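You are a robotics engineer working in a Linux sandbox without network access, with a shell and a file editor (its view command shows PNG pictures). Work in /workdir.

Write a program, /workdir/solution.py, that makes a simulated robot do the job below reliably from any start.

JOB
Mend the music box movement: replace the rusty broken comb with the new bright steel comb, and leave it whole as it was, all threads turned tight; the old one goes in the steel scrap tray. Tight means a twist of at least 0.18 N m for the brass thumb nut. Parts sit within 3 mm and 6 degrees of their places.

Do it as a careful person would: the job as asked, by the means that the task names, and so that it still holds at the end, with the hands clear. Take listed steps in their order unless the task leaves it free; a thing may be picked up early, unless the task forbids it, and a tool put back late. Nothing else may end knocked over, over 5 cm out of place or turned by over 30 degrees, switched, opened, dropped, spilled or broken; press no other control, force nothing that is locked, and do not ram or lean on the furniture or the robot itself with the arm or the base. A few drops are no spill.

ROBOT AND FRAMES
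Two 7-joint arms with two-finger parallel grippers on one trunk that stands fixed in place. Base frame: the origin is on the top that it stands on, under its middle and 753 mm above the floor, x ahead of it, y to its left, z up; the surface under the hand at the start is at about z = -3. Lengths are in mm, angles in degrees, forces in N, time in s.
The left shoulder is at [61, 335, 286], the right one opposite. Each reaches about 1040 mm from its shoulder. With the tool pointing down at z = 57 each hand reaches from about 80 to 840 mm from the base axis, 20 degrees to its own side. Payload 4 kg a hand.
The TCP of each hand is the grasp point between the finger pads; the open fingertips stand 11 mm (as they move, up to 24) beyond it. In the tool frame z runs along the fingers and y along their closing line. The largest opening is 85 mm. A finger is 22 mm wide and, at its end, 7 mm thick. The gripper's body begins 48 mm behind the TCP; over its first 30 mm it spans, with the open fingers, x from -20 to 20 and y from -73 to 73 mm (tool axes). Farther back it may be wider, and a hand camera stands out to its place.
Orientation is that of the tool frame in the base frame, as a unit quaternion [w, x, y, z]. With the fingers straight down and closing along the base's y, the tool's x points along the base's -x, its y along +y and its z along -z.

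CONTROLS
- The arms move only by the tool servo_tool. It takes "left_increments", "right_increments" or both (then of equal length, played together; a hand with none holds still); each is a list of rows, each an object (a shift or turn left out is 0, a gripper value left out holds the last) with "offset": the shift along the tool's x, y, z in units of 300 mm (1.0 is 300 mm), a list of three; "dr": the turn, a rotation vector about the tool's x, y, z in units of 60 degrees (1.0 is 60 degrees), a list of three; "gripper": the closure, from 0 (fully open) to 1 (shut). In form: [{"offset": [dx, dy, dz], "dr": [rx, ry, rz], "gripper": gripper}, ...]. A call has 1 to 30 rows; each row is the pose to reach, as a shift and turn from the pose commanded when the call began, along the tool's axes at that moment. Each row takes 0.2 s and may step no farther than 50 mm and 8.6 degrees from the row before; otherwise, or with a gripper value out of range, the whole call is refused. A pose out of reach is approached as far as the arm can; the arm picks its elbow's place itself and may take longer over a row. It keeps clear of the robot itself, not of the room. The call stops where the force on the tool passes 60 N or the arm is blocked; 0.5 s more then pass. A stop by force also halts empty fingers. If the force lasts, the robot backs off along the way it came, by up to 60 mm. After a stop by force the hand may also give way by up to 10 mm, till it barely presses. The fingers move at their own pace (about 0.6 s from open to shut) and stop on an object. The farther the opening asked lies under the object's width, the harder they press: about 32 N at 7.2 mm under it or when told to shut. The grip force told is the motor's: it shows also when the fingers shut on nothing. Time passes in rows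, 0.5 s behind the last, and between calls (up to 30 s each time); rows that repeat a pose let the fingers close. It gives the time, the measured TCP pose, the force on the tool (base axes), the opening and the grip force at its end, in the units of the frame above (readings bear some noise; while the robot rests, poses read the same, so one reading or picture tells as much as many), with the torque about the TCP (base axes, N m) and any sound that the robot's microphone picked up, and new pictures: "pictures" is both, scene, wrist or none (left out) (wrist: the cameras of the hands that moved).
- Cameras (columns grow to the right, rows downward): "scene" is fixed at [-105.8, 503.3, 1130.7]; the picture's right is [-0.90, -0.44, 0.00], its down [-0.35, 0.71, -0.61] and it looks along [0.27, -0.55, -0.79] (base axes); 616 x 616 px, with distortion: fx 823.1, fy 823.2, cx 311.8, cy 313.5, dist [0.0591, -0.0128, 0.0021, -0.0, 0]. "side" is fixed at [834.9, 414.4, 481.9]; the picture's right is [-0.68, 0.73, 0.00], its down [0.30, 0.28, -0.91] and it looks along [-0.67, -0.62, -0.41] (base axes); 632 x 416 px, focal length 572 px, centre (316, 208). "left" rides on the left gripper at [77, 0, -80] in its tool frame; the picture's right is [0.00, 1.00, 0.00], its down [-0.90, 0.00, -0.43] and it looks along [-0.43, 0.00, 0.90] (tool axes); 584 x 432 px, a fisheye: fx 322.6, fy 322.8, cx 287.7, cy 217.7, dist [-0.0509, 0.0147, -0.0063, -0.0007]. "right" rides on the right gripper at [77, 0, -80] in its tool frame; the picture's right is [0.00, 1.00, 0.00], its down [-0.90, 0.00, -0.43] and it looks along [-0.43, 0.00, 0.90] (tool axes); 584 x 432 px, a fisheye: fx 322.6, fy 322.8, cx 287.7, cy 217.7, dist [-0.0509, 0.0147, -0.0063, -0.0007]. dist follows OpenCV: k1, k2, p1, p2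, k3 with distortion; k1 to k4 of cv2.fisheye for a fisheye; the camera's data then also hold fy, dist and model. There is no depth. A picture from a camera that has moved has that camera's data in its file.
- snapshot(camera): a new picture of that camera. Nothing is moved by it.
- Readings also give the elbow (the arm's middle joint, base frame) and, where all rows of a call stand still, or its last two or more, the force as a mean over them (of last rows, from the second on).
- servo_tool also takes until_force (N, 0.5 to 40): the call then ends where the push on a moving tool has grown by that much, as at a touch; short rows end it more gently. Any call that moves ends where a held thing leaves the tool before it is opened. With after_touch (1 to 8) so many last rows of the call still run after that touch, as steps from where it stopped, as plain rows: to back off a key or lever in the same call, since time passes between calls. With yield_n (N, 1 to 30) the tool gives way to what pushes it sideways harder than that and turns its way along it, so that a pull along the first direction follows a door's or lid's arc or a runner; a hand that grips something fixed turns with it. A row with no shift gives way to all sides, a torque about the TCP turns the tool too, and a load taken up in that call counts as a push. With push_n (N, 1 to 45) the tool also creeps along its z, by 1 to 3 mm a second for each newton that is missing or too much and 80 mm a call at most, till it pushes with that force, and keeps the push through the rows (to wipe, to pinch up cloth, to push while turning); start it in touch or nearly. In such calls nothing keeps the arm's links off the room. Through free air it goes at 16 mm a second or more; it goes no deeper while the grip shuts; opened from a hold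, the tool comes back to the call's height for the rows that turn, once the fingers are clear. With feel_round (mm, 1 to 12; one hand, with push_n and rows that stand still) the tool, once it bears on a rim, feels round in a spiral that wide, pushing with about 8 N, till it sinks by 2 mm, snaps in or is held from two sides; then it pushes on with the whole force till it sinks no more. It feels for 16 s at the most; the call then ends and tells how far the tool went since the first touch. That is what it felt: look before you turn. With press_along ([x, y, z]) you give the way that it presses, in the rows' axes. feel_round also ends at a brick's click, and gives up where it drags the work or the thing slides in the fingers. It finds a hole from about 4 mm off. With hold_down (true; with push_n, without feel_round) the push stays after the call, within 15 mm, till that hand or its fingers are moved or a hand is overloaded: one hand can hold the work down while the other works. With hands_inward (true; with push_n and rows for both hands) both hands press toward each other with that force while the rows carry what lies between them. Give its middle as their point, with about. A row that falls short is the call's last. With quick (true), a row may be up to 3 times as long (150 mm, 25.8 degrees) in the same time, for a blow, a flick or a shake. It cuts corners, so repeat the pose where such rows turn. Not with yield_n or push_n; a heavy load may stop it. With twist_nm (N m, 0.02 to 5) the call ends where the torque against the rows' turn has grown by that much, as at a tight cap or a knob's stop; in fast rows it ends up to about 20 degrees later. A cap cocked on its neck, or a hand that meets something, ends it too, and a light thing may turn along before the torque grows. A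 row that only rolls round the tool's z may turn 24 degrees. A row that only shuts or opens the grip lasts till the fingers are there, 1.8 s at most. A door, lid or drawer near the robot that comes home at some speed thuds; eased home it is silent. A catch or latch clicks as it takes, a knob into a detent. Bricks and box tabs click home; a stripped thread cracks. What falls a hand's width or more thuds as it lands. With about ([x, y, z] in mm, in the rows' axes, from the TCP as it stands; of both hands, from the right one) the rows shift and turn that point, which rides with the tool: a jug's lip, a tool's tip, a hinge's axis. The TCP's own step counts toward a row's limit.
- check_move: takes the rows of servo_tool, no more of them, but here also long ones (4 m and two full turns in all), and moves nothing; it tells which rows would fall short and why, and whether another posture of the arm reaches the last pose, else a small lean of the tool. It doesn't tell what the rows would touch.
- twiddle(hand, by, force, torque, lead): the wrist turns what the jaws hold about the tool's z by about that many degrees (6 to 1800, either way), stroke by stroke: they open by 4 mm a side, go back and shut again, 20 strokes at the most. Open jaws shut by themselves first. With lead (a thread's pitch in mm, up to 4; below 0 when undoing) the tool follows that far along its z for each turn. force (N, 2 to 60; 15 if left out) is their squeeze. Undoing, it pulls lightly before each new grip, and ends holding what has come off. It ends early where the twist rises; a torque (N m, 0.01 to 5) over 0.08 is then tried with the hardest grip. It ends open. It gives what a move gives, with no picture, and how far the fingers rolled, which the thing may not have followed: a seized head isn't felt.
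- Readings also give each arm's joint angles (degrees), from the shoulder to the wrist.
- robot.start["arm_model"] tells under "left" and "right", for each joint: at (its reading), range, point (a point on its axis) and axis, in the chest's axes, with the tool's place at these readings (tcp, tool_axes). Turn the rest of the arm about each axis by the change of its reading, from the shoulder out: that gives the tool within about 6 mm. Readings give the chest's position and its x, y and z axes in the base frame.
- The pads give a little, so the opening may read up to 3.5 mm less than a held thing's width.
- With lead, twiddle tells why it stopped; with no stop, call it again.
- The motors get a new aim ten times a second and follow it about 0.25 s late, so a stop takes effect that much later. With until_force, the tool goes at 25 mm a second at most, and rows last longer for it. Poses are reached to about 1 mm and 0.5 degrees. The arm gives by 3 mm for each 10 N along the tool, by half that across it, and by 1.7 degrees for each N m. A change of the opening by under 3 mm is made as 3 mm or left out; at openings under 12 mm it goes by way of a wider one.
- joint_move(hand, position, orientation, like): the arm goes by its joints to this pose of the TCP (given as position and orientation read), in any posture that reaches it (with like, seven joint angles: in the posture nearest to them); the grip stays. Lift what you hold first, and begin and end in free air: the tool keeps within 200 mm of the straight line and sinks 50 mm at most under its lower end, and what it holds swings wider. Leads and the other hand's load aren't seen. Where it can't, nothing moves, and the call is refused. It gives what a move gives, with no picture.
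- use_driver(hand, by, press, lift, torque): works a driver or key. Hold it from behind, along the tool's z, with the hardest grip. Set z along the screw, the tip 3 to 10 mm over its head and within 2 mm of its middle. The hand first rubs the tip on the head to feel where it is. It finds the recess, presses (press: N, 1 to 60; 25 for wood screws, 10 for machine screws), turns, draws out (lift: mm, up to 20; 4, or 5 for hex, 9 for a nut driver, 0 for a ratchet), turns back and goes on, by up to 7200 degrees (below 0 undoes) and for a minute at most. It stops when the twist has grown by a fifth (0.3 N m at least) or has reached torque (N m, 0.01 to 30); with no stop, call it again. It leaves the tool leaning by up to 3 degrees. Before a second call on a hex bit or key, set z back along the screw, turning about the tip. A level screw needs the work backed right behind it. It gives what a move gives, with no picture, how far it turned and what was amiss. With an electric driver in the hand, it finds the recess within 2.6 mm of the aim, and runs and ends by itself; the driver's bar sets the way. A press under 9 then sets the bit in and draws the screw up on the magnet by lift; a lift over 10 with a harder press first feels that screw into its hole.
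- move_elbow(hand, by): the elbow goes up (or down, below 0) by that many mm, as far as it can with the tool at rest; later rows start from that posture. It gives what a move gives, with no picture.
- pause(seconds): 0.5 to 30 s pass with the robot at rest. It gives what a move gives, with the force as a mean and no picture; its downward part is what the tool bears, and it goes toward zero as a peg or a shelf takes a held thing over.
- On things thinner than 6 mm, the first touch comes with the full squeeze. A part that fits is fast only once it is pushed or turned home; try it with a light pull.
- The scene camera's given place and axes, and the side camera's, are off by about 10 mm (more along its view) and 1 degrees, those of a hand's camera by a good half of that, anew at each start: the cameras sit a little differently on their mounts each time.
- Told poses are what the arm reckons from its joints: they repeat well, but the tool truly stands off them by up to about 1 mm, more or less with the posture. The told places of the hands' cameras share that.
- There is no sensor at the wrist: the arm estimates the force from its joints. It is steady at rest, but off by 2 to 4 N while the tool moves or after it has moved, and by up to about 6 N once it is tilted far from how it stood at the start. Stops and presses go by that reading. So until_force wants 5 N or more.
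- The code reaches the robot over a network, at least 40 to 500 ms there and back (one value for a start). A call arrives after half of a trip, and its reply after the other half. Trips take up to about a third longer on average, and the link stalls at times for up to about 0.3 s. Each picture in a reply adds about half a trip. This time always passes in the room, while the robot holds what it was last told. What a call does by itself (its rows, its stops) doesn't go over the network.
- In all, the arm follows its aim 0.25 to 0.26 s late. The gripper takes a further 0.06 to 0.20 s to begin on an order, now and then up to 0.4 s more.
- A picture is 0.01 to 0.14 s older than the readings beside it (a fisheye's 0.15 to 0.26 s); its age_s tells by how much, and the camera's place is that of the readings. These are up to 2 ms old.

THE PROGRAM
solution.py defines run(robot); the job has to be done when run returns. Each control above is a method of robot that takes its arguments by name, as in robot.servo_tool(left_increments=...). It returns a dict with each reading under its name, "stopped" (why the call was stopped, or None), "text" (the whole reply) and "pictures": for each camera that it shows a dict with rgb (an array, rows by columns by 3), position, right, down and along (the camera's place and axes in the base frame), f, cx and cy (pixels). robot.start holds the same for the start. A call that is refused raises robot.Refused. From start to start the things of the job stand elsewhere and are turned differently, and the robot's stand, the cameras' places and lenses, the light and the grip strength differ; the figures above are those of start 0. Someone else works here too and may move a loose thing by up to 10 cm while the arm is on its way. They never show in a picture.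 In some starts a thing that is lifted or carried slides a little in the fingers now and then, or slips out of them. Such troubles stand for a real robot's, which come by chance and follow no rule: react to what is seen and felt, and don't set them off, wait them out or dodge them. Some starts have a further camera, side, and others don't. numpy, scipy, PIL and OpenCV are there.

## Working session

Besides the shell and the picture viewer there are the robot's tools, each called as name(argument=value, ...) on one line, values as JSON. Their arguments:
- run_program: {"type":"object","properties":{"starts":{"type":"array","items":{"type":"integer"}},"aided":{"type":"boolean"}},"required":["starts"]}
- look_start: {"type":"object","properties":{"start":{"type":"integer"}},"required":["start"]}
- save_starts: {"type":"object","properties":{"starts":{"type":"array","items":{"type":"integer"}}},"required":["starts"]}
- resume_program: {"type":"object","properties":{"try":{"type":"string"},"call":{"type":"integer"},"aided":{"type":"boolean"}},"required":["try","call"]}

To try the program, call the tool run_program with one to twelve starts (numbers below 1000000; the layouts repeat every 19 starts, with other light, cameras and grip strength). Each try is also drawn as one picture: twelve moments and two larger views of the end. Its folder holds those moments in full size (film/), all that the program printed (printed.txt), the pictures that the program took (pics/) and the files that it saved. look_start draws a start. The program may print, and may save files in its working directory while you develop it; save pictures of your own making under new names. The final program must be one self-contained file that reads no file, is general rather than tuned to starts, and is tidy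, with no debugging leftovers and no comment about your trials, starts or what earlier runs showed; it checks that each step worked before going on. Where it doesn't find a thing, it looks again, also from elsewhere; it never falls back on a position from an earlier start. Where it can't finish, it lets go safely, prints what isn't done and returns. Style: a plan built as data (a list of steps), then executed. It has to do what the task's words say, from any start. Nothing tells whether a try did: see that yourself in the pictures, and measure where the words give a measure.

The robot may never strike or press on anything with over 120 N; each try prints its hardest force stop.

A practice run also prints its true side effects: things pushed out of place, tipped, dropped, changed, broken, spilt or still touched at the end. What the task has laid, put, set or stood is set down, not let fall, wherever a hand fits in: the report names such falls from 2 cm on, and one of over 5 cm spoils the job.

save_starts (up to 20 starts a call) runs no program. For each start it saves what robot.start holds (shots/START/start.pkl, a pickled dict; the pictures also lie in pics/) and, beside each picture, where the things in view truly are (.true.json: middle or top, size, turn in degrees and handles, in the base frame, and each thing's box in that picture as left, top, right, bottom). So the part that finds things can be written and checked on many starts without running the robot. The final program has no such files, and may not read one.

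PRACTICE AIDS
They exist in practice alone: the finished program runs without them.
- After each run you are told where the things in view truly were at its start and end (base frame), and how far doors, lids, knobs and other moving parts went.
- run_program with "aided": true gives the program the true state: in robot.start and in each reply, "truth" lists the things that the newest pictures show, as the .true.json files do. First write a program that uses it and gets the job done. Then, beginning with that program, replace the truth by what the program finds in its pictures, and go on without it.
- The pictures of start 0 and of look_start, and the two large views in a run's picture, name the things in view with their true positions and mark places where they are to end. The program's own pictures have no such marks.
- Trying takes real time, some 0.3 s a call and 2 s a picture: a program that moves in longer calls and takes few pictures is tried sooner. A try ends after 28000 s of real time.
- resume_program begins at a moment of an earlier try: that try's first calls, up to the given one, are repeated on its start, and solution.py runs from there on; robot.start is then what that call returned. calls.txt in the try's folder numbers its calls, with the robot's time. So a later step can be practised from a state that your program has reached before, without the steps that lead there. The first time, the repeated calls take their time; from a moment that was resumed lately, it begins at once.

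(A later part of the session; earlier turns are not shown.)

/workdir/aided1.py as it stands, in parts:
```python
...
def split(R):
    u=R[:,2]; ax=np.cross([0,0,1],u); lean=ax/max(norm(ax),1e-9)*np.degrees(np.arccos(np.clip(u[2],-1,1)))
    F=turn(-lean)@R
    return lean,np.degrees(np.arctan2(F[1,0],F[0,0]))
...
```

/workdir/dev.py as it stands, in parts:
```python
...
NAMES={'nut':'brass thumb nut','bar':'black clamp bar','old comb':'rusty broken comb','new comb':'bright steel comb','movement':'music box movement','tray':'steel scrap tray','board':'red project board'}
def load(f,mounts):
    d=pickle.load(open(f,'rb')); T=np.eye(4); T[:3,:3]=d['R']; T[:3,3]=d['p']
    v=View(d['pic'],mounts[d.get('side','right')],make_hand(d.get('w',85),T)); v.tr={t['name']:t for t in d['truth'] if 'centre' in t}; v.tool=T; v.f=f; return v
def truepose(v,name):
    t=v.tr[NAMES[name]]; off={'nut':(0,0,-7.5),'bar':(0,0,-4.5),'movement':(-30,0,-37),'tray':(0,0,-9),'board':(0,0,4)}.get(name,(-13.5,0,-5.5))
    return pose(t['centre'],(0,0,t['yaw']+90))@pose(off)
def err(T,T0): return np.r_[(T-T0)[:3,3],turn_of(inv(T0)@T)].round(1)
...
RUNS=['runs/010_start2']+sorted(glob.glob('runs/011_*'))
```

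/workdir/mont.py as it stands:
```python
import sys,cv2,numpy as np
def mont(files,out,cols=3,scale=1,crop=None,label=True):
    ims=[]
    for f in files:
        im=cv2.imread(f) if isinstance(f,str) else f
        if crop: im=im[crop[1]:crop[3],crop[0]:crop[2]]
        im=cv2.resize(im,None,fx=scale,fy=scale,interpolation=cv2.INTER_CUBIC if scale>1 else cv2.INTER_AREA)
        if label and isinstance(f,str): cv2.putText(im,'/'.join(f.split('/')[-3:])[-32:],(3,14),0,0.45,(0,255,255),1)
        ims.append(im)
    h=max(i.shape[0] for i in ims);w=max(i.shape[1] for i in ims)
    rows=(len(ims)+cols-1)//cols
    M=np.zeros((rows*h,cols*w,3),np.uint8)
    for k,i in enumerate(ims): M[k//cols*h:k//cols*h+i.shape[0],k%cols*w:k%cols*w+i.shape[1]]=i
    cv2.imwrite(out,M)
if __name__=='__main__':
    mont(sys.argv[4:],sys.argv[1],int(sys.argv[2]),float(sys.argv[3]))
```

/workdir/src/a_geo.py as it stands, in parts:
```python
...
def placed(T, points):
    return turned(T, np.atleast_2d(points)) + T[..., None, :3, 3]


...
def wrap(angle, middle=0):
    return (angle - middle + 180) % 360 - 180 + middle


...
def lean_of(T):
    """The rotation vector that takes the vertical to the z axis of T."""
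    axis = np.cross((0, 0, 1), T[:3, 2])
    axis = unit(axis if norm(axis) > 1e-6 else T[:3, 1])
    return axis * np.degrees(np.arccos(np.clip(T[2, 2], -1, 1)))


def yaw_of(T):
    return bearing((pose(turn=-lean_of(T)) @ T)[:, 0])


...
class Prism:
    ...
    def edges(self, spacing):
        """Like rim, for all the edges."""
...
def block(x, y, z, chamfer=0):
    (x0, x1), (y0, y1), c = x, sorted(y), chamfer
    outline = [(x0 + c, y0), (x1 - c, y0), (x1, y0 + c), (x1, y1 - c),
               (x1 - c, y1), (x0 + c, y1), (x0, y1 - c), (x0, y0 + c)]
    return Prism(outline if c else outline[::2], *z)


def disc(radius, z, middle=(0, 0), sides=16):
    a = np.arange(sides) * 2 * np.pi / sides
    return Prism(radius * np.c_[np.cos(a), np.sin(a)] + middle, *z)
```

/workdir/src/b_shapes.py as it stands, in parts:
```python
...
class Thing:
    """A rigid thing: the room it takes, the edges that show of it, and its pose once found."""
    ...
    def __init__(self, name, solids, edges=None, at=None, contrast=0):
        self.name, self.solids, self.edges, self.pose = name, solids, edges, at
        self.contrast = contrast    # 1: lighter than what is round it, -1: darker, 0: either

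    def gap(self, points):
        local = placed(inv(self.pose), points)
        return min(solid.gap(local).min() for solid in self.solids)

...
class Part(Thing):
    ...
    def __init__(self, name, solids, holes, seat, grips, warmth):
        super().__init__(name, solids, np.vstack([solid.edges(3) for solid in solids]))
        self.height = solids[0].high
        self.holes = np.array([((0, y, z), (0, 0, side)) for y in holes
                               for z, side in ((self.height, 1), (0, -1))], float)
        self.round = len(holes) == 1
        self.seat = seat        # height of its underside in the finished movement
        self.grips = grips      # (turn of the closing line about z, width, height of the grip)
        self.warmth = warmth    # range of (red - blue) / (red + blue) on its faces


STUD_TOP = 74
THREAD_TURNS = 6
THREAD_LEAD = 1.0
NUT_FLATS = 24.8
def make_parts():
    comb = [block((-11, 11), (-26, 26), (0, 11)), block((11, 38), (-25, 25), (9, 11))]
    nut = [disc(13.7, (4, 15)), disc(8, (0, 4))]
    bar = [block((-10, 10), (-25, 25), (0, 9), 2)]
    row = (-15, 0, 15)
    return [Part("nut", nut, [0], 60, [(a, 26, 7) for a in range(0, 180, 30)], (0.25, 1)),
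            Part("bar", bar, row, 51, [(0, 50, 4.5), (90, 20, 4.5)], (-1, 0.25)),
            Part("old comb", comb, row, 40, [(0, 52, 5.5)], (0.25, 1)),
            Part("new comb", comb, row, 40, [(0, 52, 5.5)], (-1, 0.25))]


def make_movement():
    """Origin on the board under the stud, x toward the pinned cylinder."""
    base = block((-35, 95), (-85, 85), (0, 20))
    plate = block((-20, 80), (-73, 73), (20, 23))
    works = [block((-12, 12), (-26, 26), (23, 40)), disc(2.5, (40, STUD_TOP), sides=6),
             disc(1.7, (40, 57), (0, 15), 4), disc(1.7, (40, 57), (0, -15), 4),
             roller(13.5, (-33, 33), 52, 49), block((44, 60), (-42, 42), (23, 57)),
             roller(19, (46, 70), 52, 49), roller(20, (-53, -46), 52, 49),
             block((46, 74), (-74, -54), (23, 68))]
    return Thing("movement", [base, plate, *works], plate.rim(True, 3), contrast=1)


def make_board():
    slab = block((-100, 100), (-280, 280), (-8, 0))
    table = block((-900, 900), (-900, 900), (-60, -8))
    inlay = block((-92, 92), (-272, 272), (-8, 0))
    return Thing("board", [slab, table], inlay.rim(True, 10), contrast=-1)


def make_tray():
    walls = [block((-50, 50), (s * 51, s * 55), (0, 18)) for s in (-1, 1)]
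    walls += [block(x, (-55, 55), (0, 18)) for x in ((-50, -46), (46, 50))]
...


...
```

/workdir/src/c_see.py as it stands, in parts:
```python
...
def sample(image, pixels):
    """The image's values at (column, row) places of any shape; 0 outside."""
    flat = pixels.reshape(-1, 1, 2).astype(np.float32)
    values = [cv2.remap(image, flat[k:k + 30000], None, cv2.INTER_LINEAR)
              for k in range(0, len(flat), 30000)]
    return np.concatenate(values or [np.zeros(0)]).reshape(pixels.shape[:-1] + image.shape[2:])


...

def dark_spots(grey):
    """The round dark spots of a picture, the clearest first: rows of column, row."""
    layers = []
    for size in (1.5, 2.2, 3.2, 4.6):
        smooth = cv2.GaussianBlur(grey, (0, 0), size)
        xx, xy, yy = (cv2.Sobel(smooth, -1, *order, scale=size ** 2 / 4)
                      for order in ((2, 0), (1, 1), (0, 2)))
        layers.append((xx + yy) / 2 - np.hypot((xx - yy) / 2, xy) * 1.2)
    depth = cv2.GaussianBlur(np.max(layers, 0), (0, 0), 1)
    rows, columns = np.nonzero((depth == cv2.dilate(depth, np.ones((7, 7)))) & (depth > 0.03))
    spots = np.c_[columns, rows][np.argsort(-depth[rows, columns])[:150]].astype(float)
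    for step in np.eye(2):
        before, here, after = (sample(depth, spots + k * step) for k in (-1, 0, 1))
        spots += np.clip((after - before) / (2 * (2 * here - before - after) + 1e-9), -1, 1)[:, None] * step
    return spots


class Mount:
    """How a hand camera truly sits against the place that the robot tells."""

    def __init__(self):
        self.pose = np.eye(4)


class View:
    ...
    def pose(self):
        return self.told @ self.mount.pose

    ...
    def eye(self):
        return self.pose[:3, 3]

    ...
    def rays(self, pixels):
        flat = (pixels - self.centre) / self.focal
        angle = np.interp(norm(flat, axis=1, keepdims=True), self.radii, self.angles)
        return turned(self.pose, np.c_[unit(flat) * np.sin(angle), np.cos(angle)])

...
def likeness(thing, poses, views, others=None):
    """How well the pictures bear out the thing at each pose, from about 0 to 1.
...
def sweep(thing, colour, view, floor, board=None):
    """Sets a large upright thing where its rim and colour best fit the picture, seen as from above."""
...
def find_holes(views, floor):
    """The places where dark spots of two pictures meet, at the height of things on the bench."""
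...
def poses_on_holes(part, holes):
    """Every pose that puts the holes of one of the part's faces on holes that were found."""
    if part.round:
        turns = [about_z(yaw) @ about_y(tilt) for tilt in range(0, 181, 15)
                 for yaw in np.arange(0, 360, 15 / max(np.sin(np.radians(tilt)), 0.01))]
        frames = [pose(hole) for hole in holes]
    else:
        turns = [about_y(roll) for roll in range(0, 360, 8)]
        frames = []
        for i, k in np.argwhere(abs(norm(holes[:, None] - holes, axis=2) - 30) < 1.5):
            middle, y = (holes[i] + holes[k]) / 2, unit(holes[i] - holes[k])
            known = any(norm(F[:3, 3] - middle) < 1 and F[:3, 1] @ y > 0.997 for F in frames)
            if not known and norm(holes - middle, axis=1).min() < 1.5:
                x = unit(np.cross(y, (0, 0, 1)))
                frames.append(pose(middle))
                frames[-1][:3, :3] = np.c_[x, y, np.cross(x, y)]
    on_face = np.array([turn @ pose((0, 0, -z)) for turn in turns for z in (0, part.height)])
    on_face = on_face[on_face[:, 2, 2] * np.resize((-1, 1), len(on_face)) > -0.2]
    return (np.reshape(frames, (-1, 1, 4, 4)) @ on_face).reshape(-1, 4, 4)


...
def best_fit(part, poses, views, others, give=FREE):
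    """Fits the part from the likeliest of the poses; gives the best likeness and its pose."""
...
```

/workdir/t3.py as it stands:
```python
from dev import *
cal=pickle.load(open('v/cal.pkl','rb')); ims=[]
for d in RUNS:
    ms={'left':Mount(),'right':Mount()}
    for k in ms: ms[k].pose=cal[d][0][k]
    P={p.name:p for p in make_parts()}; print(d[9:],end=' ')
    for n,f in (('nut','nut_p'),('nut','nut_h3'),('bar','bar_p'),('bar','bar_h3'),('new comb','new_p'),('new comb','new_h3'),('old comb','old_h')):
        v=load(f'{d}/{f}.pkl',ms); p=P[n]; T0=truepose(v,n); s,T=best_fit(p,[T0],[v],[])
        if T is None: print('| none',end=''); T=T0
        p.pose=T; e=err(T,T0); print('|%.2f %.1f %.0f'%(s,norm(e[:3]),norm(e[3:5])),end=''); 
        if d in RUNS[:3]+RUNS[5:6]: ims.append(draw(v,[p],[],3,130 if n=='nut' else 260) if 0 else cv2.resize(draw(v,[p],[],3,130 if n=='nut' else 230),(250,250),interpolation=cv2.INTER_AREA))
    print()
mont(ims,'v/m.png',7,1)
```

View /workdir/v/m.png

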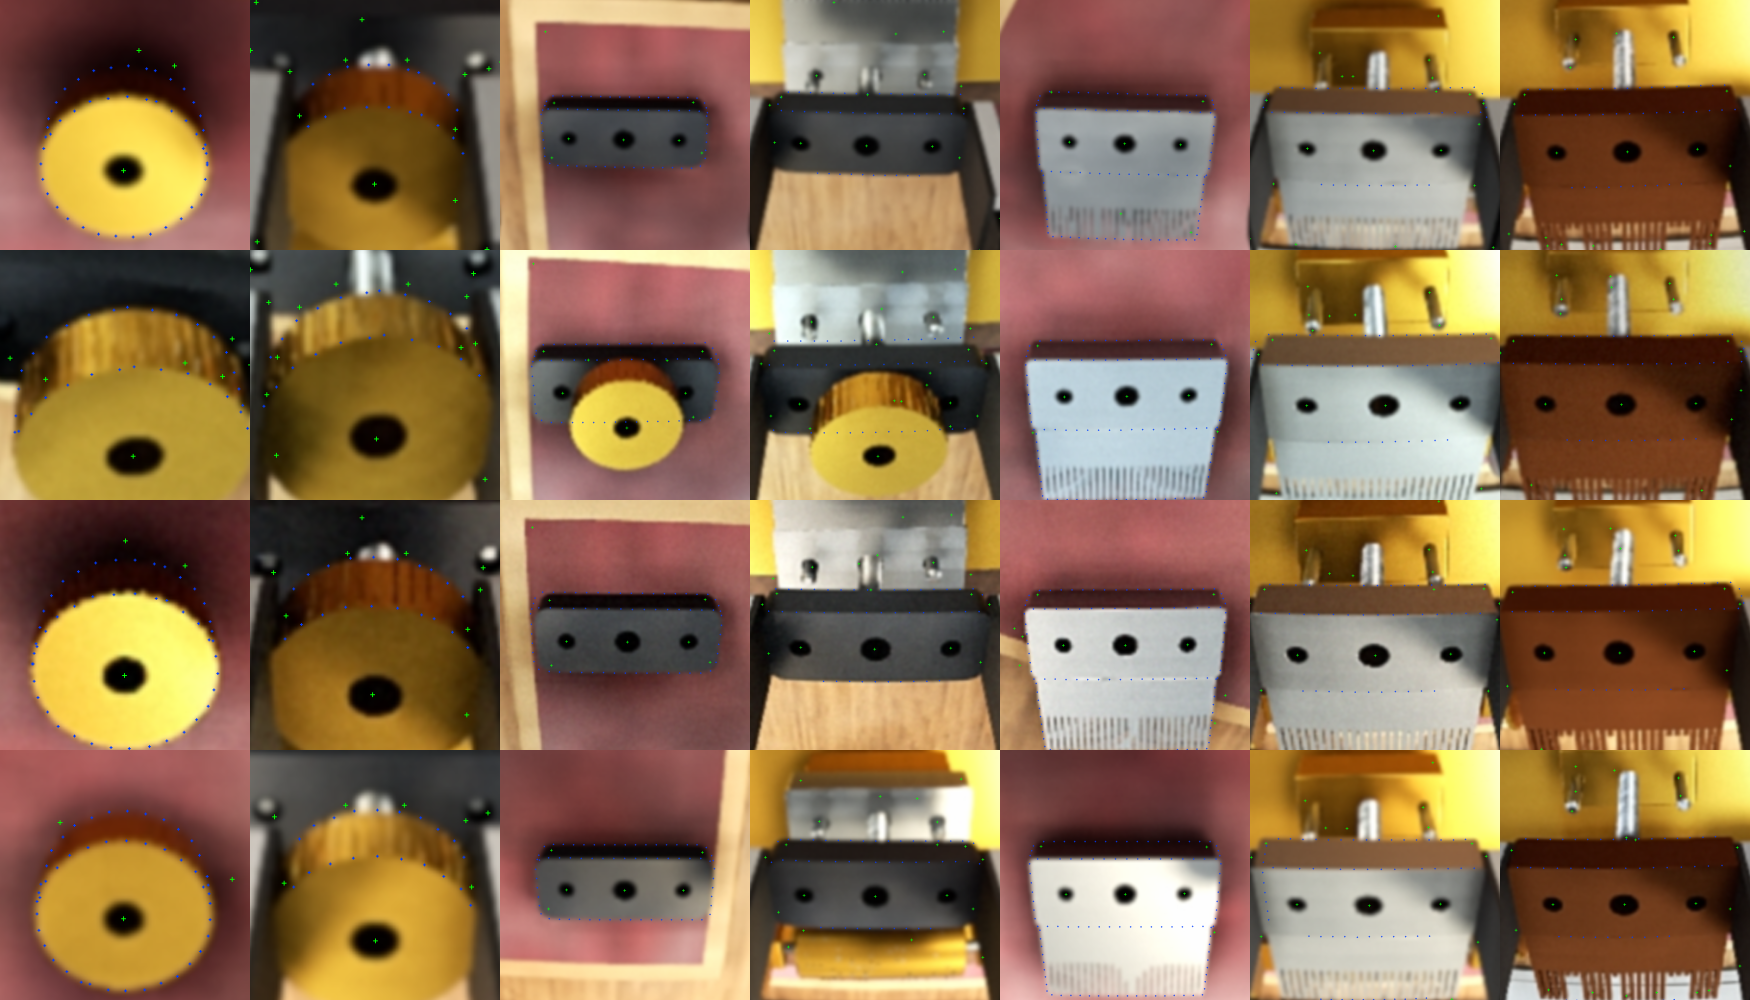

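```bash
cd /workdir && python3 - <<'E'
s=open('src/b_shapes.py').read()
s=s.replace('''        super().__init__(name, solids, np.vstack([solid.edges(3) for solid in solids]))
''','''        edges = np.vstack([solid.edges(2.5) for solid in solids])
        joined = sum(solid.gap(edges[:, 0]) < 0.1 for solid in solids) > 1
        super().__init__(name, solids, edges[~joined])
''')
s=s.replace("def disc(radius, z, middle=(0, 0), sides=16)","def disc(radius, z, middle=(0, 0), sides=32)").replace("disc(13.7, (4, 15))","disc(13.5, (4, 15))")
open('src/b_shapes.py','w').write(s)
E
cat > t2.py <<'E'
from dev import *
from multiprocessing import Pool
def one(d):
    cv2.setNumThreads(1)
    ms={'left':Mount(),'right':Mount()}; V=lambda n:load(f'{d}/{n}.pkl',ms)
    sr=V('sr'); m=make_movement(); b=make_board(); sweep(b,RED,sr,5); sweep(m,BRASS,sr,5,b); fit(m,[sr],[],UPRIGHT,(6,3,2)); T0=truepose(sr,'movement'); z0=err(m.pose,T0)
    vs=[sr]+[V('k%d'%i) for i in range(3)]
    fit(m,vs,[],UPRIGHT,(24,16,10,6,3,2),ms['right']); z1=err(m.pose,T0); l=[round(float(likeness(m,m.pose,[v],[])),2) for v in vs]
    nut=make_parts()[0]; e=nut.solids[0].rim(True,1); e[:,0,2]+=60
    tg=Thing('t',m.solids+[block((-11,38),(-26,26),(40,60))],np.vstack([m.edges,e]),m.pose,1)
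    tg.pose[2,3]=sr.tr['music box movement']['foot_top_z'][0]; fit(m,vs,[],FLAT,(10,6,3,2),ms['right']); c1=err(ms['right'].pose,np.eye(4)); tg.pose=m.pose; fit(tg,vs,[],FLAT,(3,2),ms['right']); m.pose=tg.pose
    sweep(b,RED,sr,m.pose[2,3]); fit(b,[sr],[m],FLAT,(4,2)); tr=make_tray(); sweep(tr,GREY,sr,m.pose[2,3]); fit(tr,[sr],[m],FLAT,(4,2))
    print(d[9:],z0[[0,1,2,5]],z1[[0,1,2,5]],l,c1,err(ms['right'].pose,np.eye(4)))
    M0=m.pose
    if '008' not in d: vs=[V('l%d'%i) for i in range(3)]; fit(m,vs,[],FLAT,(24,16,10,6,3,2),ms['left'])
    return d,({k:v.pose for k,v in ms.items()},M0,b.pose,tr.pose)
pickle.dump(dict(Pool(4).map(one,RUNS+['runs/008_start%d'%i for i in (3,7,8,10,12)])),open('v/cal.pkl','wb'))
E
nproc; python3 t2.py
```

```text
2
start0 [ 2.4  7.7  9.4 -0.4] [ 0.7  1.2  0.2 -0.3] [0.85, 0.86, 0.86, 0.85] [-5.1 -2.5  7.6  0.2 -0.3  0.1] [-5.3 -2.3  7.7  0.3 -0.2  0.1]
start6 [-1.3 -9.4 -0.9 -0.2] [ 1.2 -0.5  2.3 -0.3] [0.89, 0.88, 0.84, 0.88] [ 6.5  0.9 -0.4 -0.2  0.3  0.3] [ 7.1  1.5 -0.3 -0.   0.2  0.4]
start8 [0.7 5.2 2.6 0. ] [ 4.5  5.4  0.5 -0.1] [0.84, 0.75, 0.89, 0.9] [ 7.8  9.3 -0.1  1.1 -0.8  0.2] [ 4.3  6.9  0.5  0.6 -0.6 -0.4]
start1 [-2.2 -2.2  5.9  0.5] [-0.5 -0.5 -0.9  0.6] [0.84, 0.9, 0.86, 0.87] [ 1.  -1.   7.2 -0.2  0.2 -0.2] [ 1.5 -0.1  7.3 -0.   0.   0.2]
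start14 [ 4.4 -2.4 11.2 -0.2] [-0.2 -0.5  0.2 -0.1] [0.86, 0.89, 0.85, 0.87] [ 0.5 -4.6  9.6  0.4  0.2  0. ] [ 0.6 -4.1  9.7  0.6  0.2  0.2]
start9 [ 3.  -6.7 -1.   0.2] [-0.5 -0.2 -1.1 -0.2] [0.8, 0.9, 0.85, 0.88] [ 5.8 -0.1 -2.5  0.5  0.   0.4] [ 5.6  0.8 -2.6  0.7  0.1  0.7]
start11 [-0.9  2.1  4.6 -0. ] [ 0.3 -0.8  2.4 -0.2] [0.85, 0.9, 0.88, 0.86] [-5.8 -6.2  4.9 -0.9  0.5 -0.1] [-5.  -4.9  4.7 -0.6  0.2  0.4]
start4 [ 0.2 -2.1  8.7  0.4] [-0.3  0.6 -1.2  0.3] [0.83, 0.87, 0.85, 0.84] [ 0.6 -0.2  7.8  0.3  0.3  0. ] [ 1.8  0.9  7.9  0.6 -0.   0.7]
start7 [ 4.3  0.5 -2.8  0.4] [-0.7 -4.8 -0.3  0.9] [0.84, 0.9, 0.92, 0.88] [-14.    0.9  -1.3   0.8   0.9  -0.6] [-11.4   1.6  -1.2   0.9   0.7  -0.4]
start12 [-0.1  0.1 -0.6 -0.6] [ 1.2 -0.8  1.   0.1] [0.85, 0.91, 0.92, 0.9] [-2.3  0.5  0.2 -0.3  0.2 -0.6] [ 1.4  1.2  0.4  0.1  0.2 -0.6]
start2 [ 2.4  1.6 -8.1 -1. ] [-0.3  0.6  1.4 -1. ] [0.82, 0.87, 0.86, 0.86] [ 0.5 -0.9 -9.6  0.  -0.3  0.1] [ 0.8 -1.  -9.6  0.  -0.3 -0.1]
start16 [-1.1 -1.3  1.9 -0.4] [-0.8 -0.4 -0.4 -0.5] [0.86, 0.88, 0.86, 0.84] [ 0.6 -0.7  0.5 -0.1 -0.   0.2] [ 1.4  0.4  0.3  0.2 -0.3  0.6]
start3 [ 7.1 -3.4 -6.4 -0. ] [-22.8 -10.    0.   -1.4] [0.83, 0.72, 0.82, 0.87] [ -5.4 -23.7 -11.4   2.2  -0.7   2.4] [  0.6 -22.3 -10.7   1.7  -0.5   1.9]
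start10 [-0.5  2.9  6.8 -0.1] [ 0.3  2.  -2.1 -0.1] [0.83, 0.91, 0.91, 0.89] [ 0.7  0.6  6.3 -0.  -0.3  0. ] [-1.6  1.6  6.9 -0.2 -0.2 -0.1]
```

```bash
cd /workdir && sed -i "s/vs=\[sr\]+\[V('k%d'%i) for i in range(3)\]/vs=[sr]+[V('k%d'%i) for i in range(6 if '008' in d else 3)]/; s/Pool(4)/Pool(2)/" t2.py && python3 t2.py | grep -E 'start(3|7|8|10|12) ' | cut -c1-70
cat > t4.py <<'E'
from dev import *
import time
cal=pickle.load(open('v/cal.pkl','rb')); ims=[]
cases=[('011_start6','nut','l0 l1 l2 nobar e4 e5'),('011_start6','nut','e0 e1 e2 e3 e4 e5'),('011_start4','bar','l0 l1 l2'),('011_start4','nut','l0 l1 l2'),('011_start4','old comb','e0 e1 e2'),('011_start1','new comb','k0 k1 k2'),('011_start1','bar','k0 k1 k2'),('011_start1','nut','k0 k1 k2'),('011_start1','old comb','k0 k1 k2')]+[('008_start%d'%i,'new comb','c0 c1 c2') for i in (3,7,8,10,12)]+[('008_start3','bar','c0 c1 c2')]
for d,n,fs in cases:
    d='runs/'+d; ms={'left':Mount(),'right':Mount()}
    for k in ms: ms[k].pose=cal[d][0][k]
    p={p.name:p for p in make_parts()}[n]; vs=[load(f'{d}/{f}.pkl',ms) for f in fs.split()]
    m=make_movement(); m.pose=truepose(vs[0],'movement'); t0=time.time()
    H=find_holes(vs,m.pose[2,3]); Ps=poses_on_holes(p,H); s,T=best_fit(p,Ps,vs,[m]); t=vs[0].tr[NAMES[n]]
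    print(d[5:],n,len(H),len(Ps),'%.1fs %.2f'%(time.time()-t0,s),end=' ')
    if T is None: print(); continue
    c=placed(T,[13.5*('comb' in n),0,p.height/2])[0]; print((c-t['centre']).round(1),'tilt %.0f/%s'%(norm(lean_of(T)),t['tilt']),'yaw %.0f'%wrap(yaw_of(T)-t['yaw']-90))
E
python3 t4.py
```

```text
start7 [ 4.3  0.5 -2.8  0.4] [ 0.3  0.3 -0.9  0.5] [0.84, 0.89, 0.92, 
start8 [0.7 5.2 2.6 0. ] [-0.8 -0.3  2.   0.7] [0.84, 0.9, 0.82, 0.9, 
start3 [ 7.1 -3.4 -6.4 -0. ] [-0.6  0.5  0.8 -0.7] [0.83, 0.87, 0.88, 
start10 [-0.5  2.9  6.8 -0.1] [-0.8 -0.  -1.9 -0.3] [0.83, 0.9, 0.92, 
start12 [-0.1  0.1 -0.6 -0.6] [ 0.1  0.7  0.9 -0. ] [0.85, 0.91, 0.92,
011_start6 nut 712 150944 48.3s 0.53 [-0.1 -0.2  0.7] tilt 90/90 yaw 179
011_start6 nut 842 178504 51.7s 0.56 [  29.4 -155.5  -20.2] tilt 128/90 yaw 95
011_start4 bar 160 102 0.2s 0.00 
011_start4 nut 160 33920 4.5s 0.79 [ 0.3  1.6 -0.2] tilt 2/0 yaw -145
011_start4 old comb 152 102 0.2s 0.25 [ 61.1 156.6  -2.4] tilt 110/0 yaw 89
011_start1 new comb 138 102 0.2s 0.00 
011_start1 bar 138 102 0.2s 0.00 
011_start1 nut 138 29256 3.9s 0.69 [-0.1  0.2  1.7] tilt 3/0 yaw 10
011_start1 old comb 138 102 0.2s 0.15 [19.1 28.1 13.8] tilt 47/0 yaw 139
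008_start3 new comb 50 0 0.0s 0.00 
008_start7 new comb 95 102 0.2s 0.17 [ 2.5 31.1 -6. ] tilt 155/13 yaw -59
008_start8 new comb 58 0 0.0s 0.00 
008_start10 new comb 69 0 0.0s 0.00 
008_start12 new comb 65 0 0.0s 0.00 
008_start3 bar 50 0 0.0s 0.00 
```

```bash
cd /workdir && cat > t5.py <<'E'
from dev import *
cal=pickle.load(open('v/cal.pkl','rb'))
for i in (3,7,8,10,12):
    d='runs/008_start%d'%i; ms={'right':Mount()}; ms['right'].pose=cal[d][0]['right']
    vs=[load(f'{d}/c{k}.pkl',ms) for k in range(3)]; H=find_holes(vs,3); T=truepose(vs[0],'new comb'); L=placed(inv(T),H); L=L[(abs(L[:,0])<5)&(abs(L[:,1])<20)&(L[:,2]<20)]
    a,b=L[L[:,1]>8].mean(0),L[L[:,1]<-8].mean(0); print(i,len(L),norm(a-b).round(2),[len(v.spots) for v in vs])
E
python3 t5.py
```

```text
3 9 33.03 [119, 86, 99]
7 6 33.08 [129, 87, 98]
8 7 31.46 [119, 78, 87]
10 8 31.7 [112, 95, 88]
12 9 32.71 [116, 85, 100]
```

```bash
cd /workdir && cat > t5.py <<'E'
from dev import *
cal=pickle.load(open('v/cal.pkl','rb'))
for d in RUNS[2:]:
    ms={'left':Mount(),'right':Mount()}
    for k in ms: ms[k].pose=cal[d][0][k]
    o=[]
    for n,f in (('bar','bar_p'),('new comb','new_p')):
        v=load(f'{d}/{f}.pkl',ms); p={p.name:p for p in make_parts()}[n]; T=truepose(v,n); z=cal[d][1][2,3]+p.height; r=v.rays(v.spots); L=placed(inv(T),v.eye+r*((z-v.eye[2])/r[:,2])[:,None])
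        a,b=(L[norm(L[:,:2]-(0,y),axis=1).argmin()] for y in (-16,16)); o.append(norm(a-b))
    print(d,np.round(o,2))
E
python3 t5.py
```

```text
runs/011_start1 [33. 33.]
runs/011_start11 [33.2  33.18]
runs/011_start14 [33.4  32.97]
runs/011_start16 [32.95 32.94]
runs/011_start4 [38.04 32.91]
runs/011_start6 [46.29 33.26]
runs/011_start9 [33.59 33.04]
```

```bash
cd /workdir && python3 - <<'E'
s=open('src/b_shapes.py').read()
s=s.replace("row = (-15, 0, 15)","row = (-DOWEL_Y, 0, DOWEL_Y)").replace("STUD_TOP = 74\n","STUD_TOP = 74\nDOWEL_Y = 16.5\n").replace("(0, 15), 4), disc(1.7, (40, 57), (0, -15), 4)","(0, DOWEL_Y), 4), disc(1.7, (40, 57), (0, -DOWEL_Y), 4)")
open('src/b_shapes.py','w').write(s)
s=open('src/c_see.py').read()
s=s.replace("axis=2) - 30) < 1.5","axis=2) - 2 * DOWEL_Y) < 1.5")
a=s.index("def dark_spots"); b=s.index("class Mount")
s=s[:a]+'''def dark_spots(grey):
    """The round dark spots on even ground in a picture: rows of column, row."""
    sizes, layers = np.array((1.5, 2.2, 3.2, 4.6)), []
    for size in sizes:
        smooth = cv2.GaussianBlur(grey, (0, 0), size)
        xx, xy, yy = (cv2.Sobel(smooth, -1, *order, scale=size ** 2 / 4)
                      for order in ((2, 0), (1, 1), (0, 2)))
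        layers.append((xx + yy) / 2 - np.hypot((xx - yy) / 2, xy))
    depth = cv2.GaussianBlur(np.max(layers, 0), (0, 0), 1)
    peaks = (depth == cv2.dilate(depth, np.ones((7, 7)))) & (depth > 0.03)
    spots = np.argwhere(peaks)[:, ::-1].astype(float)
    for step in np.eye(2):
        before, here, after = (sample(depth, spots + k * step) for k in (-1, 0, 1))
        spots += np.outer(np.clip((after - before) / (4 * here - 2 * (before + after) + 1e-9), -1, 1), step)
    radii = 2 * sizes[np.argmax(layers, 0)[peaks]] + 1
    ring = sample(grey, spots[:, None] + radii[:, None, None] * disc(1, (0, 0), sides=12).corners[:, :2])
    rise = ring - sample(grey, spots)[:, None]
    return spots[rise.min(1) > np.maximum(0.15, 0.45 * rise.max(1))]


'''+s[b:]
open('src/c_see.py','w').write(s)
E
python3 t4.py; sed -i "s/print('|%.2f %.1f %.0f'%(s,norm(e\[:3\]),norm(e\[3:5\])),end='')/print('|%.2f %.1f %.1f'%(s,norm(e[:2]),e[2]),end='')/" t3.py; python3 t3.py
```

```text
011_start6 nut 32 6784 2.1s 0.55 [-0.1 -0.2  0.7] tilt 90/90 yaw -180
011_start6 nut 44 9328 2.7s 0.53 [-0.1 -0.1  0.6] tilt 90/90 yaw -179
011_start4 bar 24 306 0.2s 0.84 [ 0.4  1.  -0.1] tilt 0/0 yaw -180
011_start4 nut 24 5088 0.8s 0.79 [ 0.3  1.7 -0.2] tilt 2/0 yaw -145
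011_start4 old comb 28 408 0.3s 0.79 [ 0.1  0.1 -0.2] tilt 2/0 yaw -0
011_start1 new comb 3 102 0.2s 0.79 [0.7 0.8 0.2] tilt 1/0 yaw 0
011_start1 bar 3 102 0.2s 0.53 [-26.1 173.  -48.9] tilt 176/0 yaw -23
011_start1 nut 3 636 0.2s 0.41 [-21.8 157.7 -64.5] tilt 5/0 yaw 178
011_start1 old comb 3 102 0.2s 0.79 [-53.3 170.8 -39.8] tilt 1/0 yaw -159
008_start3 new comb 9 306 0.3s 0.77 [ 0.6 -0.5 -0.7] tilt 16/16 yaw -1
008_start7 new comb 9 204 0.2s 0.73 [-0.5  2.1  0.5] tilt 13/13 yaw -1
008_start8 new comb 11 510 0.3s 0.69 [-0.1 -0.8  0.2] tilt 18/19 yaw -1
008_start10 new comb 8 204 0.2s 0.77 [-0.2  0.5 -1. ] tilt 2/0 yaw -1
008_start12 new comb 9 204 0.2s 0.84 [-0.   0.9  0.1] tilt 1/0 yaw -0
008_start3 bar 9 306 0.2s 0.49 [-52.6 229.4 -49.3] tilt 154/0 yaw 153
start2 |0.79 0.4 2.3|0.73 2.8 -2.6|0.85 1.8 0.8|0.83 1.7 -1.4|0.80 0.8 -0.1|0.87 0.9 -0.1|0.78 0.4 -0.8
start0 |0.75 1.8 -0.6|0.50 1.3 4.2| none|0.00 0.0 0.0| none|0.00 0.0 0.0|0.88 0.3 0.2|0.83 0.8 -0.2|0.76 0.9 0.4
start1 |0.77 0.5 1.2|0.71 1.9 -0.2|0.87 0.6 0.3|0.90 1.5 0.1|0.86 0.6 0.6|0.87 0.8 0.7|0.81 1.2 -0.5
start11 |0.80 1.1 1.8|0.75 3.0 -1.7|0.82 0.2 -0.1|0.78 1.1 0.1|0.76 0.8 0.1|0.89 0.4 0.4|0.70 0.8 0.2
start14 |0.88 1.1 0.4|0.60 2.1 -1.1|0.88 1.2 0.6|0.79 2.3 -1.7|0.88 0.6 -0.4|0.86 1.0 0.1|0.72 0.2 -0.3
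start16 |0.90 1.6 -0.4|0.65 1.7 -0.7|0.82 0.6 -1.2|0.87 1.0 -1.0|0.79 1.5 -0.7|0.88 1.2 0.6|0.77 0.4 -0.3
start4 |0.87 1.0 1.1|0.59 1.3 0.0|0.81 0.5 0.2|0.09 5.8 7.1|0.82 0.4 0.3|0.78 0.7 1.1|0.74 0.7 0.6
start6 |0.31 1.4 -1.4|0.30 5.2 4.7|0.79 1.3 0.1| none|0.00 0.0 0.0|0.86 1.0 1.7|0.86 1.6 0.4| none|0.00 0.0 0.0
start9 |0.75 1.0 0.8|0.73 2.3 -1.0|0.87 0.2 2.3|0.91 1.8 -0.5|0.88 0.7 0.8|0.88 0.8 1.3|0.79 2.4 -0.3
```

```bash
cd /workdir && ls && wc -l src/*.py *.py && cat src/a_geo.py src/b_shapes.py
```

```text
aided1.py
base.py
dev.py
ev.py
geo.py
mont.py
pics
runs
shots
solution.py
src
start0
t1.py
t2.py
t3.py
t4.py
t5.py
tab.py
v
  143 src/a_geo.py
  105 src/b_shapes.py
  268 src/c_see.py
  147 aided1.py
   58 base.py
   23 dev.py
    8 ev.py
   49 geo.py
   16 mont.py
  147 solution.py
   13 t1.py
   17 t2.py
   13 t3.py
   13 t4.py
   10 t5.py
   11 tab.py
 1041 total
"""Replace the broken comb of a music box movement.

Things are found by fitting their edges and holes to pictures of the hand cameras.
Lengths are in mm, angles in degrees, poses are 4 x 4 matrices in the base frame.
"""
from itertools import combinations, product

import cv2
import numpy as np
from numpy.linalg import inv, norm
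from scipy.spatial.transform import Rotation


class Trouble(Exception):
    """A step cannot be finished."""


# ---------------------------------------------------------------- geometry

def pose(shift=(0, 0, 0), turn=(0, 0, 0)):
    """The pose of a shift and a rotation vector."""
    T = np.eye(4)
    T[:3, :3] = cv2.Rodrigues(np.radians(np.array(turn, float)))[0]
    T[:3, 3] = shift
    return T


def about_y(angle):
    return pose(turn=(0, angle, 0))


def about_z(angle):
    return pose(turn=(0, 0, angle))


def raised(T, by):
    return pose((0, 0, by)) @ T


def moved_to(T, place):
    return pose(place - T[:3, 3]) @ T


def turn_of(T):
    return Rotation.from_matrix(T[:3, :3]).as_rotvec(degrees=True)


def turned(T, vectors):
    return vectors @ np.swapaxes(T[..., :3, :3], -1, -2)


def placed(T, points):
    return turned(T, np.atleast_2d(points)) + T[..., None, :3, 3]


def unit(v):
    return v / np.maximum(norm(v, axis=-1, keepdims=True), 1e-9)


def wrap(angle, middle=0):
    return (angle - middle + 180) % 360 - 180 + middle


def bearing(v):
    return np.degrees(np.arctan2(v[1], v[0]))


def lean_of(T):
    """The rotation vector that takes the vertical to the z axis of T."""
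    axis = np.cross((0, 0, 1), T[:3, 2])
    axis = unit(axis if norm(axis) > 1e-6 else T[:3, 1])
    return axis * np.degrees(np.arccos(np.clip(T[2, 2], -1, 1)))


def yaw_of(T):
    return bearing((pose(turn=-lean_of(T)) @ T)[:, 0])


DOWN = np.diag([-1.0, 1, -1, 1])


def tool_at(place, yaw, pitch=0):
    """A pose with the fingers down; at yaw 0 the hand camera is on the -x side."""
    return pose(place, (0, 0, yaw)) @ DOWN @ about_y(pitch)


# ---------------------------------------------------------------- shapes

class Prism:
    """A convex upright prism over an outline that runs anticlockwise."""

    def __init__(self, outline, low, high):
        self.low, self.high = low, high
        self.corners = np.c_[outline, np.zeros(len(outline))]
        self.sides = np.roll(self.corners, -1, 0) - self.corners
        self.outward = unit(np.cross(self.sides, (0, 0, 1)))
        self.normals = np.vstack([self.outward, (0, 0, 1), (0, 0, -1)])
        self.offsets = np.r_[(self.outward * self.corners).sum(1), high, -low]

    def gap(self, points):
        """About how far the points lie outside; below 0 inside."""
        return (points @ self.normals.T - self.offsets).max(-1)

    def hides(self, points, eye, margin):
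        """Whether the prism, grown by margin, lies between the eye and each point."""
        out = points @ self.normals.T - self.offsets - margin
        rate = (eye - points) @ self.normals.T + 1e-9
        enter = np.where(rate < 0, -out / rate, 0).max(-1)
        leave = np.where(rate > 0, -out / rate, 1).min(-1)
        return enter < leave

    def rim(self, top, spacing):
        """Rows of point, tangent and the normals of the two faces, round the top or the foot."""
        lengths = norm(self.sides, axis=1)
        ends = np.cumsum(lengths)
        along = np.arange(spacing / 2, ends[-1], spacing)
        k = np.searchsorted(ends, along)
        tangents = unit(self.sides)[k]
        points = self.corners[k] + tangents * (along - (ends - lengths)[k])[:, None]
        points[:, 2] = self.high if top else self.low
        face = np.tile((0, 0, 1 if top else -1), (len(k), 1))
        return np.stack([points, tangents, face, self.outward[k]], 1)

    def edges(self, spacing):
        """Like rim, for all the edges."""
        posts = [(corner + (0, 0, z), (0, 0, 1), self.outward[k - 1], self.outward[k])
                 for k, corner in enumerate(self.corners)
                 for z in np.arange(self.low + spacing, self.high - 1, spacing)]
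        return np.vstack([self.rim(True, spacing), self.rim(False, spacing),
                          np.reshape(posts, (-1, 4, 3))])


def block(x, y, z, chamfer=0):
    (x0, x1), (y0, y1), c = x, sorted(y), chamfer
    outline = [(x0 + c, y0), (x1 - c, y0), (x1, y0 + c), (x1, y1 - c),
               (x1 - c, y1), (x0 + c, y1), (x0, y1 - c), (x0, y0 + c)]
    return Prism(outline if c else outline[::2], *z)


def disc(radius, z, middle=(0, 0), sides=16):
    a = np.arange(sides) * 2 * np.pi / sides
    return Prism(radius * np.c_[np.cos(a), np.sin(a)] + middle, *z)


def roller(radius, y, x, z):
    """A cylinder that lies along y; only its room counts, not its edges."""
    solid = disc(radius, y, (x, -z), 12)
    solid.normals = turned(pose(turn=(-90, 0, 0)), solid.normals)
    return solid


class Thing:
    """A rigid thing: the room it takes, the edges that show of it, and its pose once found."""

    holes = np.zeros((0, 2, 3))

    def __init__(self, name, solids, edges=None, at=None, contrast=0):
        self.name, self.solids, self.edges, self.pose = name, solids, edges, at
        self.contrast = contrast    # 1: lighter than what is round it, -1: darker, 0: either

    def gap(self, points):
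        local = placed(inv(self.pose), points)
        return min(solid.gap(local).min() for solid in self.solids)

    def hides(self, points, eye, margin):
        local = placed(inv(self.pose), np.vstack([points, eye]))
        return np.any([solid.hides(local[:-1], local[-1], margin) for solid in self.solids], 0)


class Part(Thing):
    """A part that goes on the stud: origin under its middle hole, y along its row of holes."""

    def __init__(self, name, solids, holes, seat, grips, warmth):
        edges = np.vstack([solid.edges(2.5) for solid in solids])
        joined = sum(solid.gap(edges[:, 0]) < 0.1 for solid in solids) > 1
        super().__init__(name, solids, edges[~joined])
        self.height = solids[0].high
        self.holes = np.array([((0, y, z), (0, 0, side)) for y in holes
                               for z, side in ((self.height, 1), (0, -1))], float)
        self.round = len(holes) == 1
        self.seat = seat        # height of its underside in the finished movement
        self.grips = grips      # (turn of the closing line about z, width, height of the grip)
        self.warmth = warmth    # range of (red - blue) / (red + blue) on its faces


STUD_TOP = 74
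DOWEL_Y = 16.5
THREAD_TURNS = 6
THREAD_LEAD = 1.0
NUT_FLATS = 24.8


def make_parts():
    comb = [block((-11, 11), (-26, 26), (0, 11)), block((11, 38), (-25, 25), (9, 11))]
    nut = [disc(13.5, (4, 15)), disc(8, (0, 4))]
    bar = [block((-10, 10), (-25, 25), (0, 9), 2)]
    row = (-DOWEL_Y, 0, DOWEL_Y)
    return [Part("nut", nut, [0], 60, [(a, 26, 7) for a in range(0, 180, 30)], (0.25, 1)),
            Part("bar", bar, row, 51, [(0, 50, 4.5), (90, 20, 4.5)], (-1, 0.25)),
            Part("old comb", comb, row, 40, [(0, 52, 5.5)], (0.25, 1)),
            Part("new comb", comb, row, 40, [(0, 52, 5.5)], (-1, 0.25))]


def make_movement():
    """Origin on the board under the stud, x toward the pinned cylinder."""
    base = block((-35, 95), (-85, 85), (0, 20))
    plate = block((-20, 80), (-73, 73), (20, 23))
    works = [block((-12, 12), (-26, 26), (23, 40)), disc(2.5, (40, STUD_TOP), sides=6),
             disc(1.7, (40, 57), (0, DOWEL_Y), 4), disc(1.7, (40, 57), (0, -DOWEL_Y), 4),
             roller(13.5, (-33, 33), 52, 49), block((44, 60), (-42, 42), (23, 57)),
             roller(19, (46, 70), 52, 49), roller(20, (-53, -46), 52, 49),
             block((46, 74), (-74, -54), (23, 68))]
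    return Thing("movement", [base, plate, *works], plate.rim(True, 3), contrast=1)


def make_board():
    slab = block((-100, 100), (-280, 280), (-8, 0))
    table = block((-900, 900), (-900, 900), (-60, -8))
    inlay = block((-92, 92), (-272, 272), (-8, 0))
    return Thing("board", [slab, table], inlay.rim(True, 10), contrast=-1)


def make_tray():
    walls = [block((-50, 50), (s * 51, s * 55), (0, 18)) for s in (-1, 1)]
    walls += [block(x, (-55, 55), (0, 18)) for x in ((-50, -46), (46, 50))]
    rim = block((-50, 50), (-55, 55), (0, 18), 4).rim(True, 4)
    return Thing("tray", [block((-50, 50), (-55, 55), (0, 4)), *walls], rim, contrast=1)


def tip_reach(opening):
    """How far the fingertips stand beyond the TCP."""
    return np.interp(opening, (0, 27, 40, 52, 62, 75, 85), (23.7, 23.6, 22.4, 20.6, 18.2, 14.4, 10.5))


def make_hand(opening, at=None):
    """The gripper with its camera and wrist, in the tool frame."""
    tip, y = tip_reach(opening), opening / 2
    fingers = [solid for s in (-1, 1) for solid in (
        block((-11, 11), (s * y, s * (y + 7.5)), (tip - 20, tip)),
        block((-11, 11), (s * y, s * (y + 12)), (tip - 38, tip - 20)),
        block((-18, 18), (s * max(y - 14, 0), s * (y + 32)), (-48, tip - 38)))]
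    body = [block((-20, 20), (-73, 73), (-78, -48))]
    behind = [disc(48, (-330, -90), sides=8), block((20, 100), (-28, 28), (-125, -68))]
    hand = Thing("hand", fingers + body, at=at)
    hand.skin = np.vstack([solid.edges(4 if solid in fingers else 15)[:, 0]
                           for solid in fingers + body + behind])
    return hand
```

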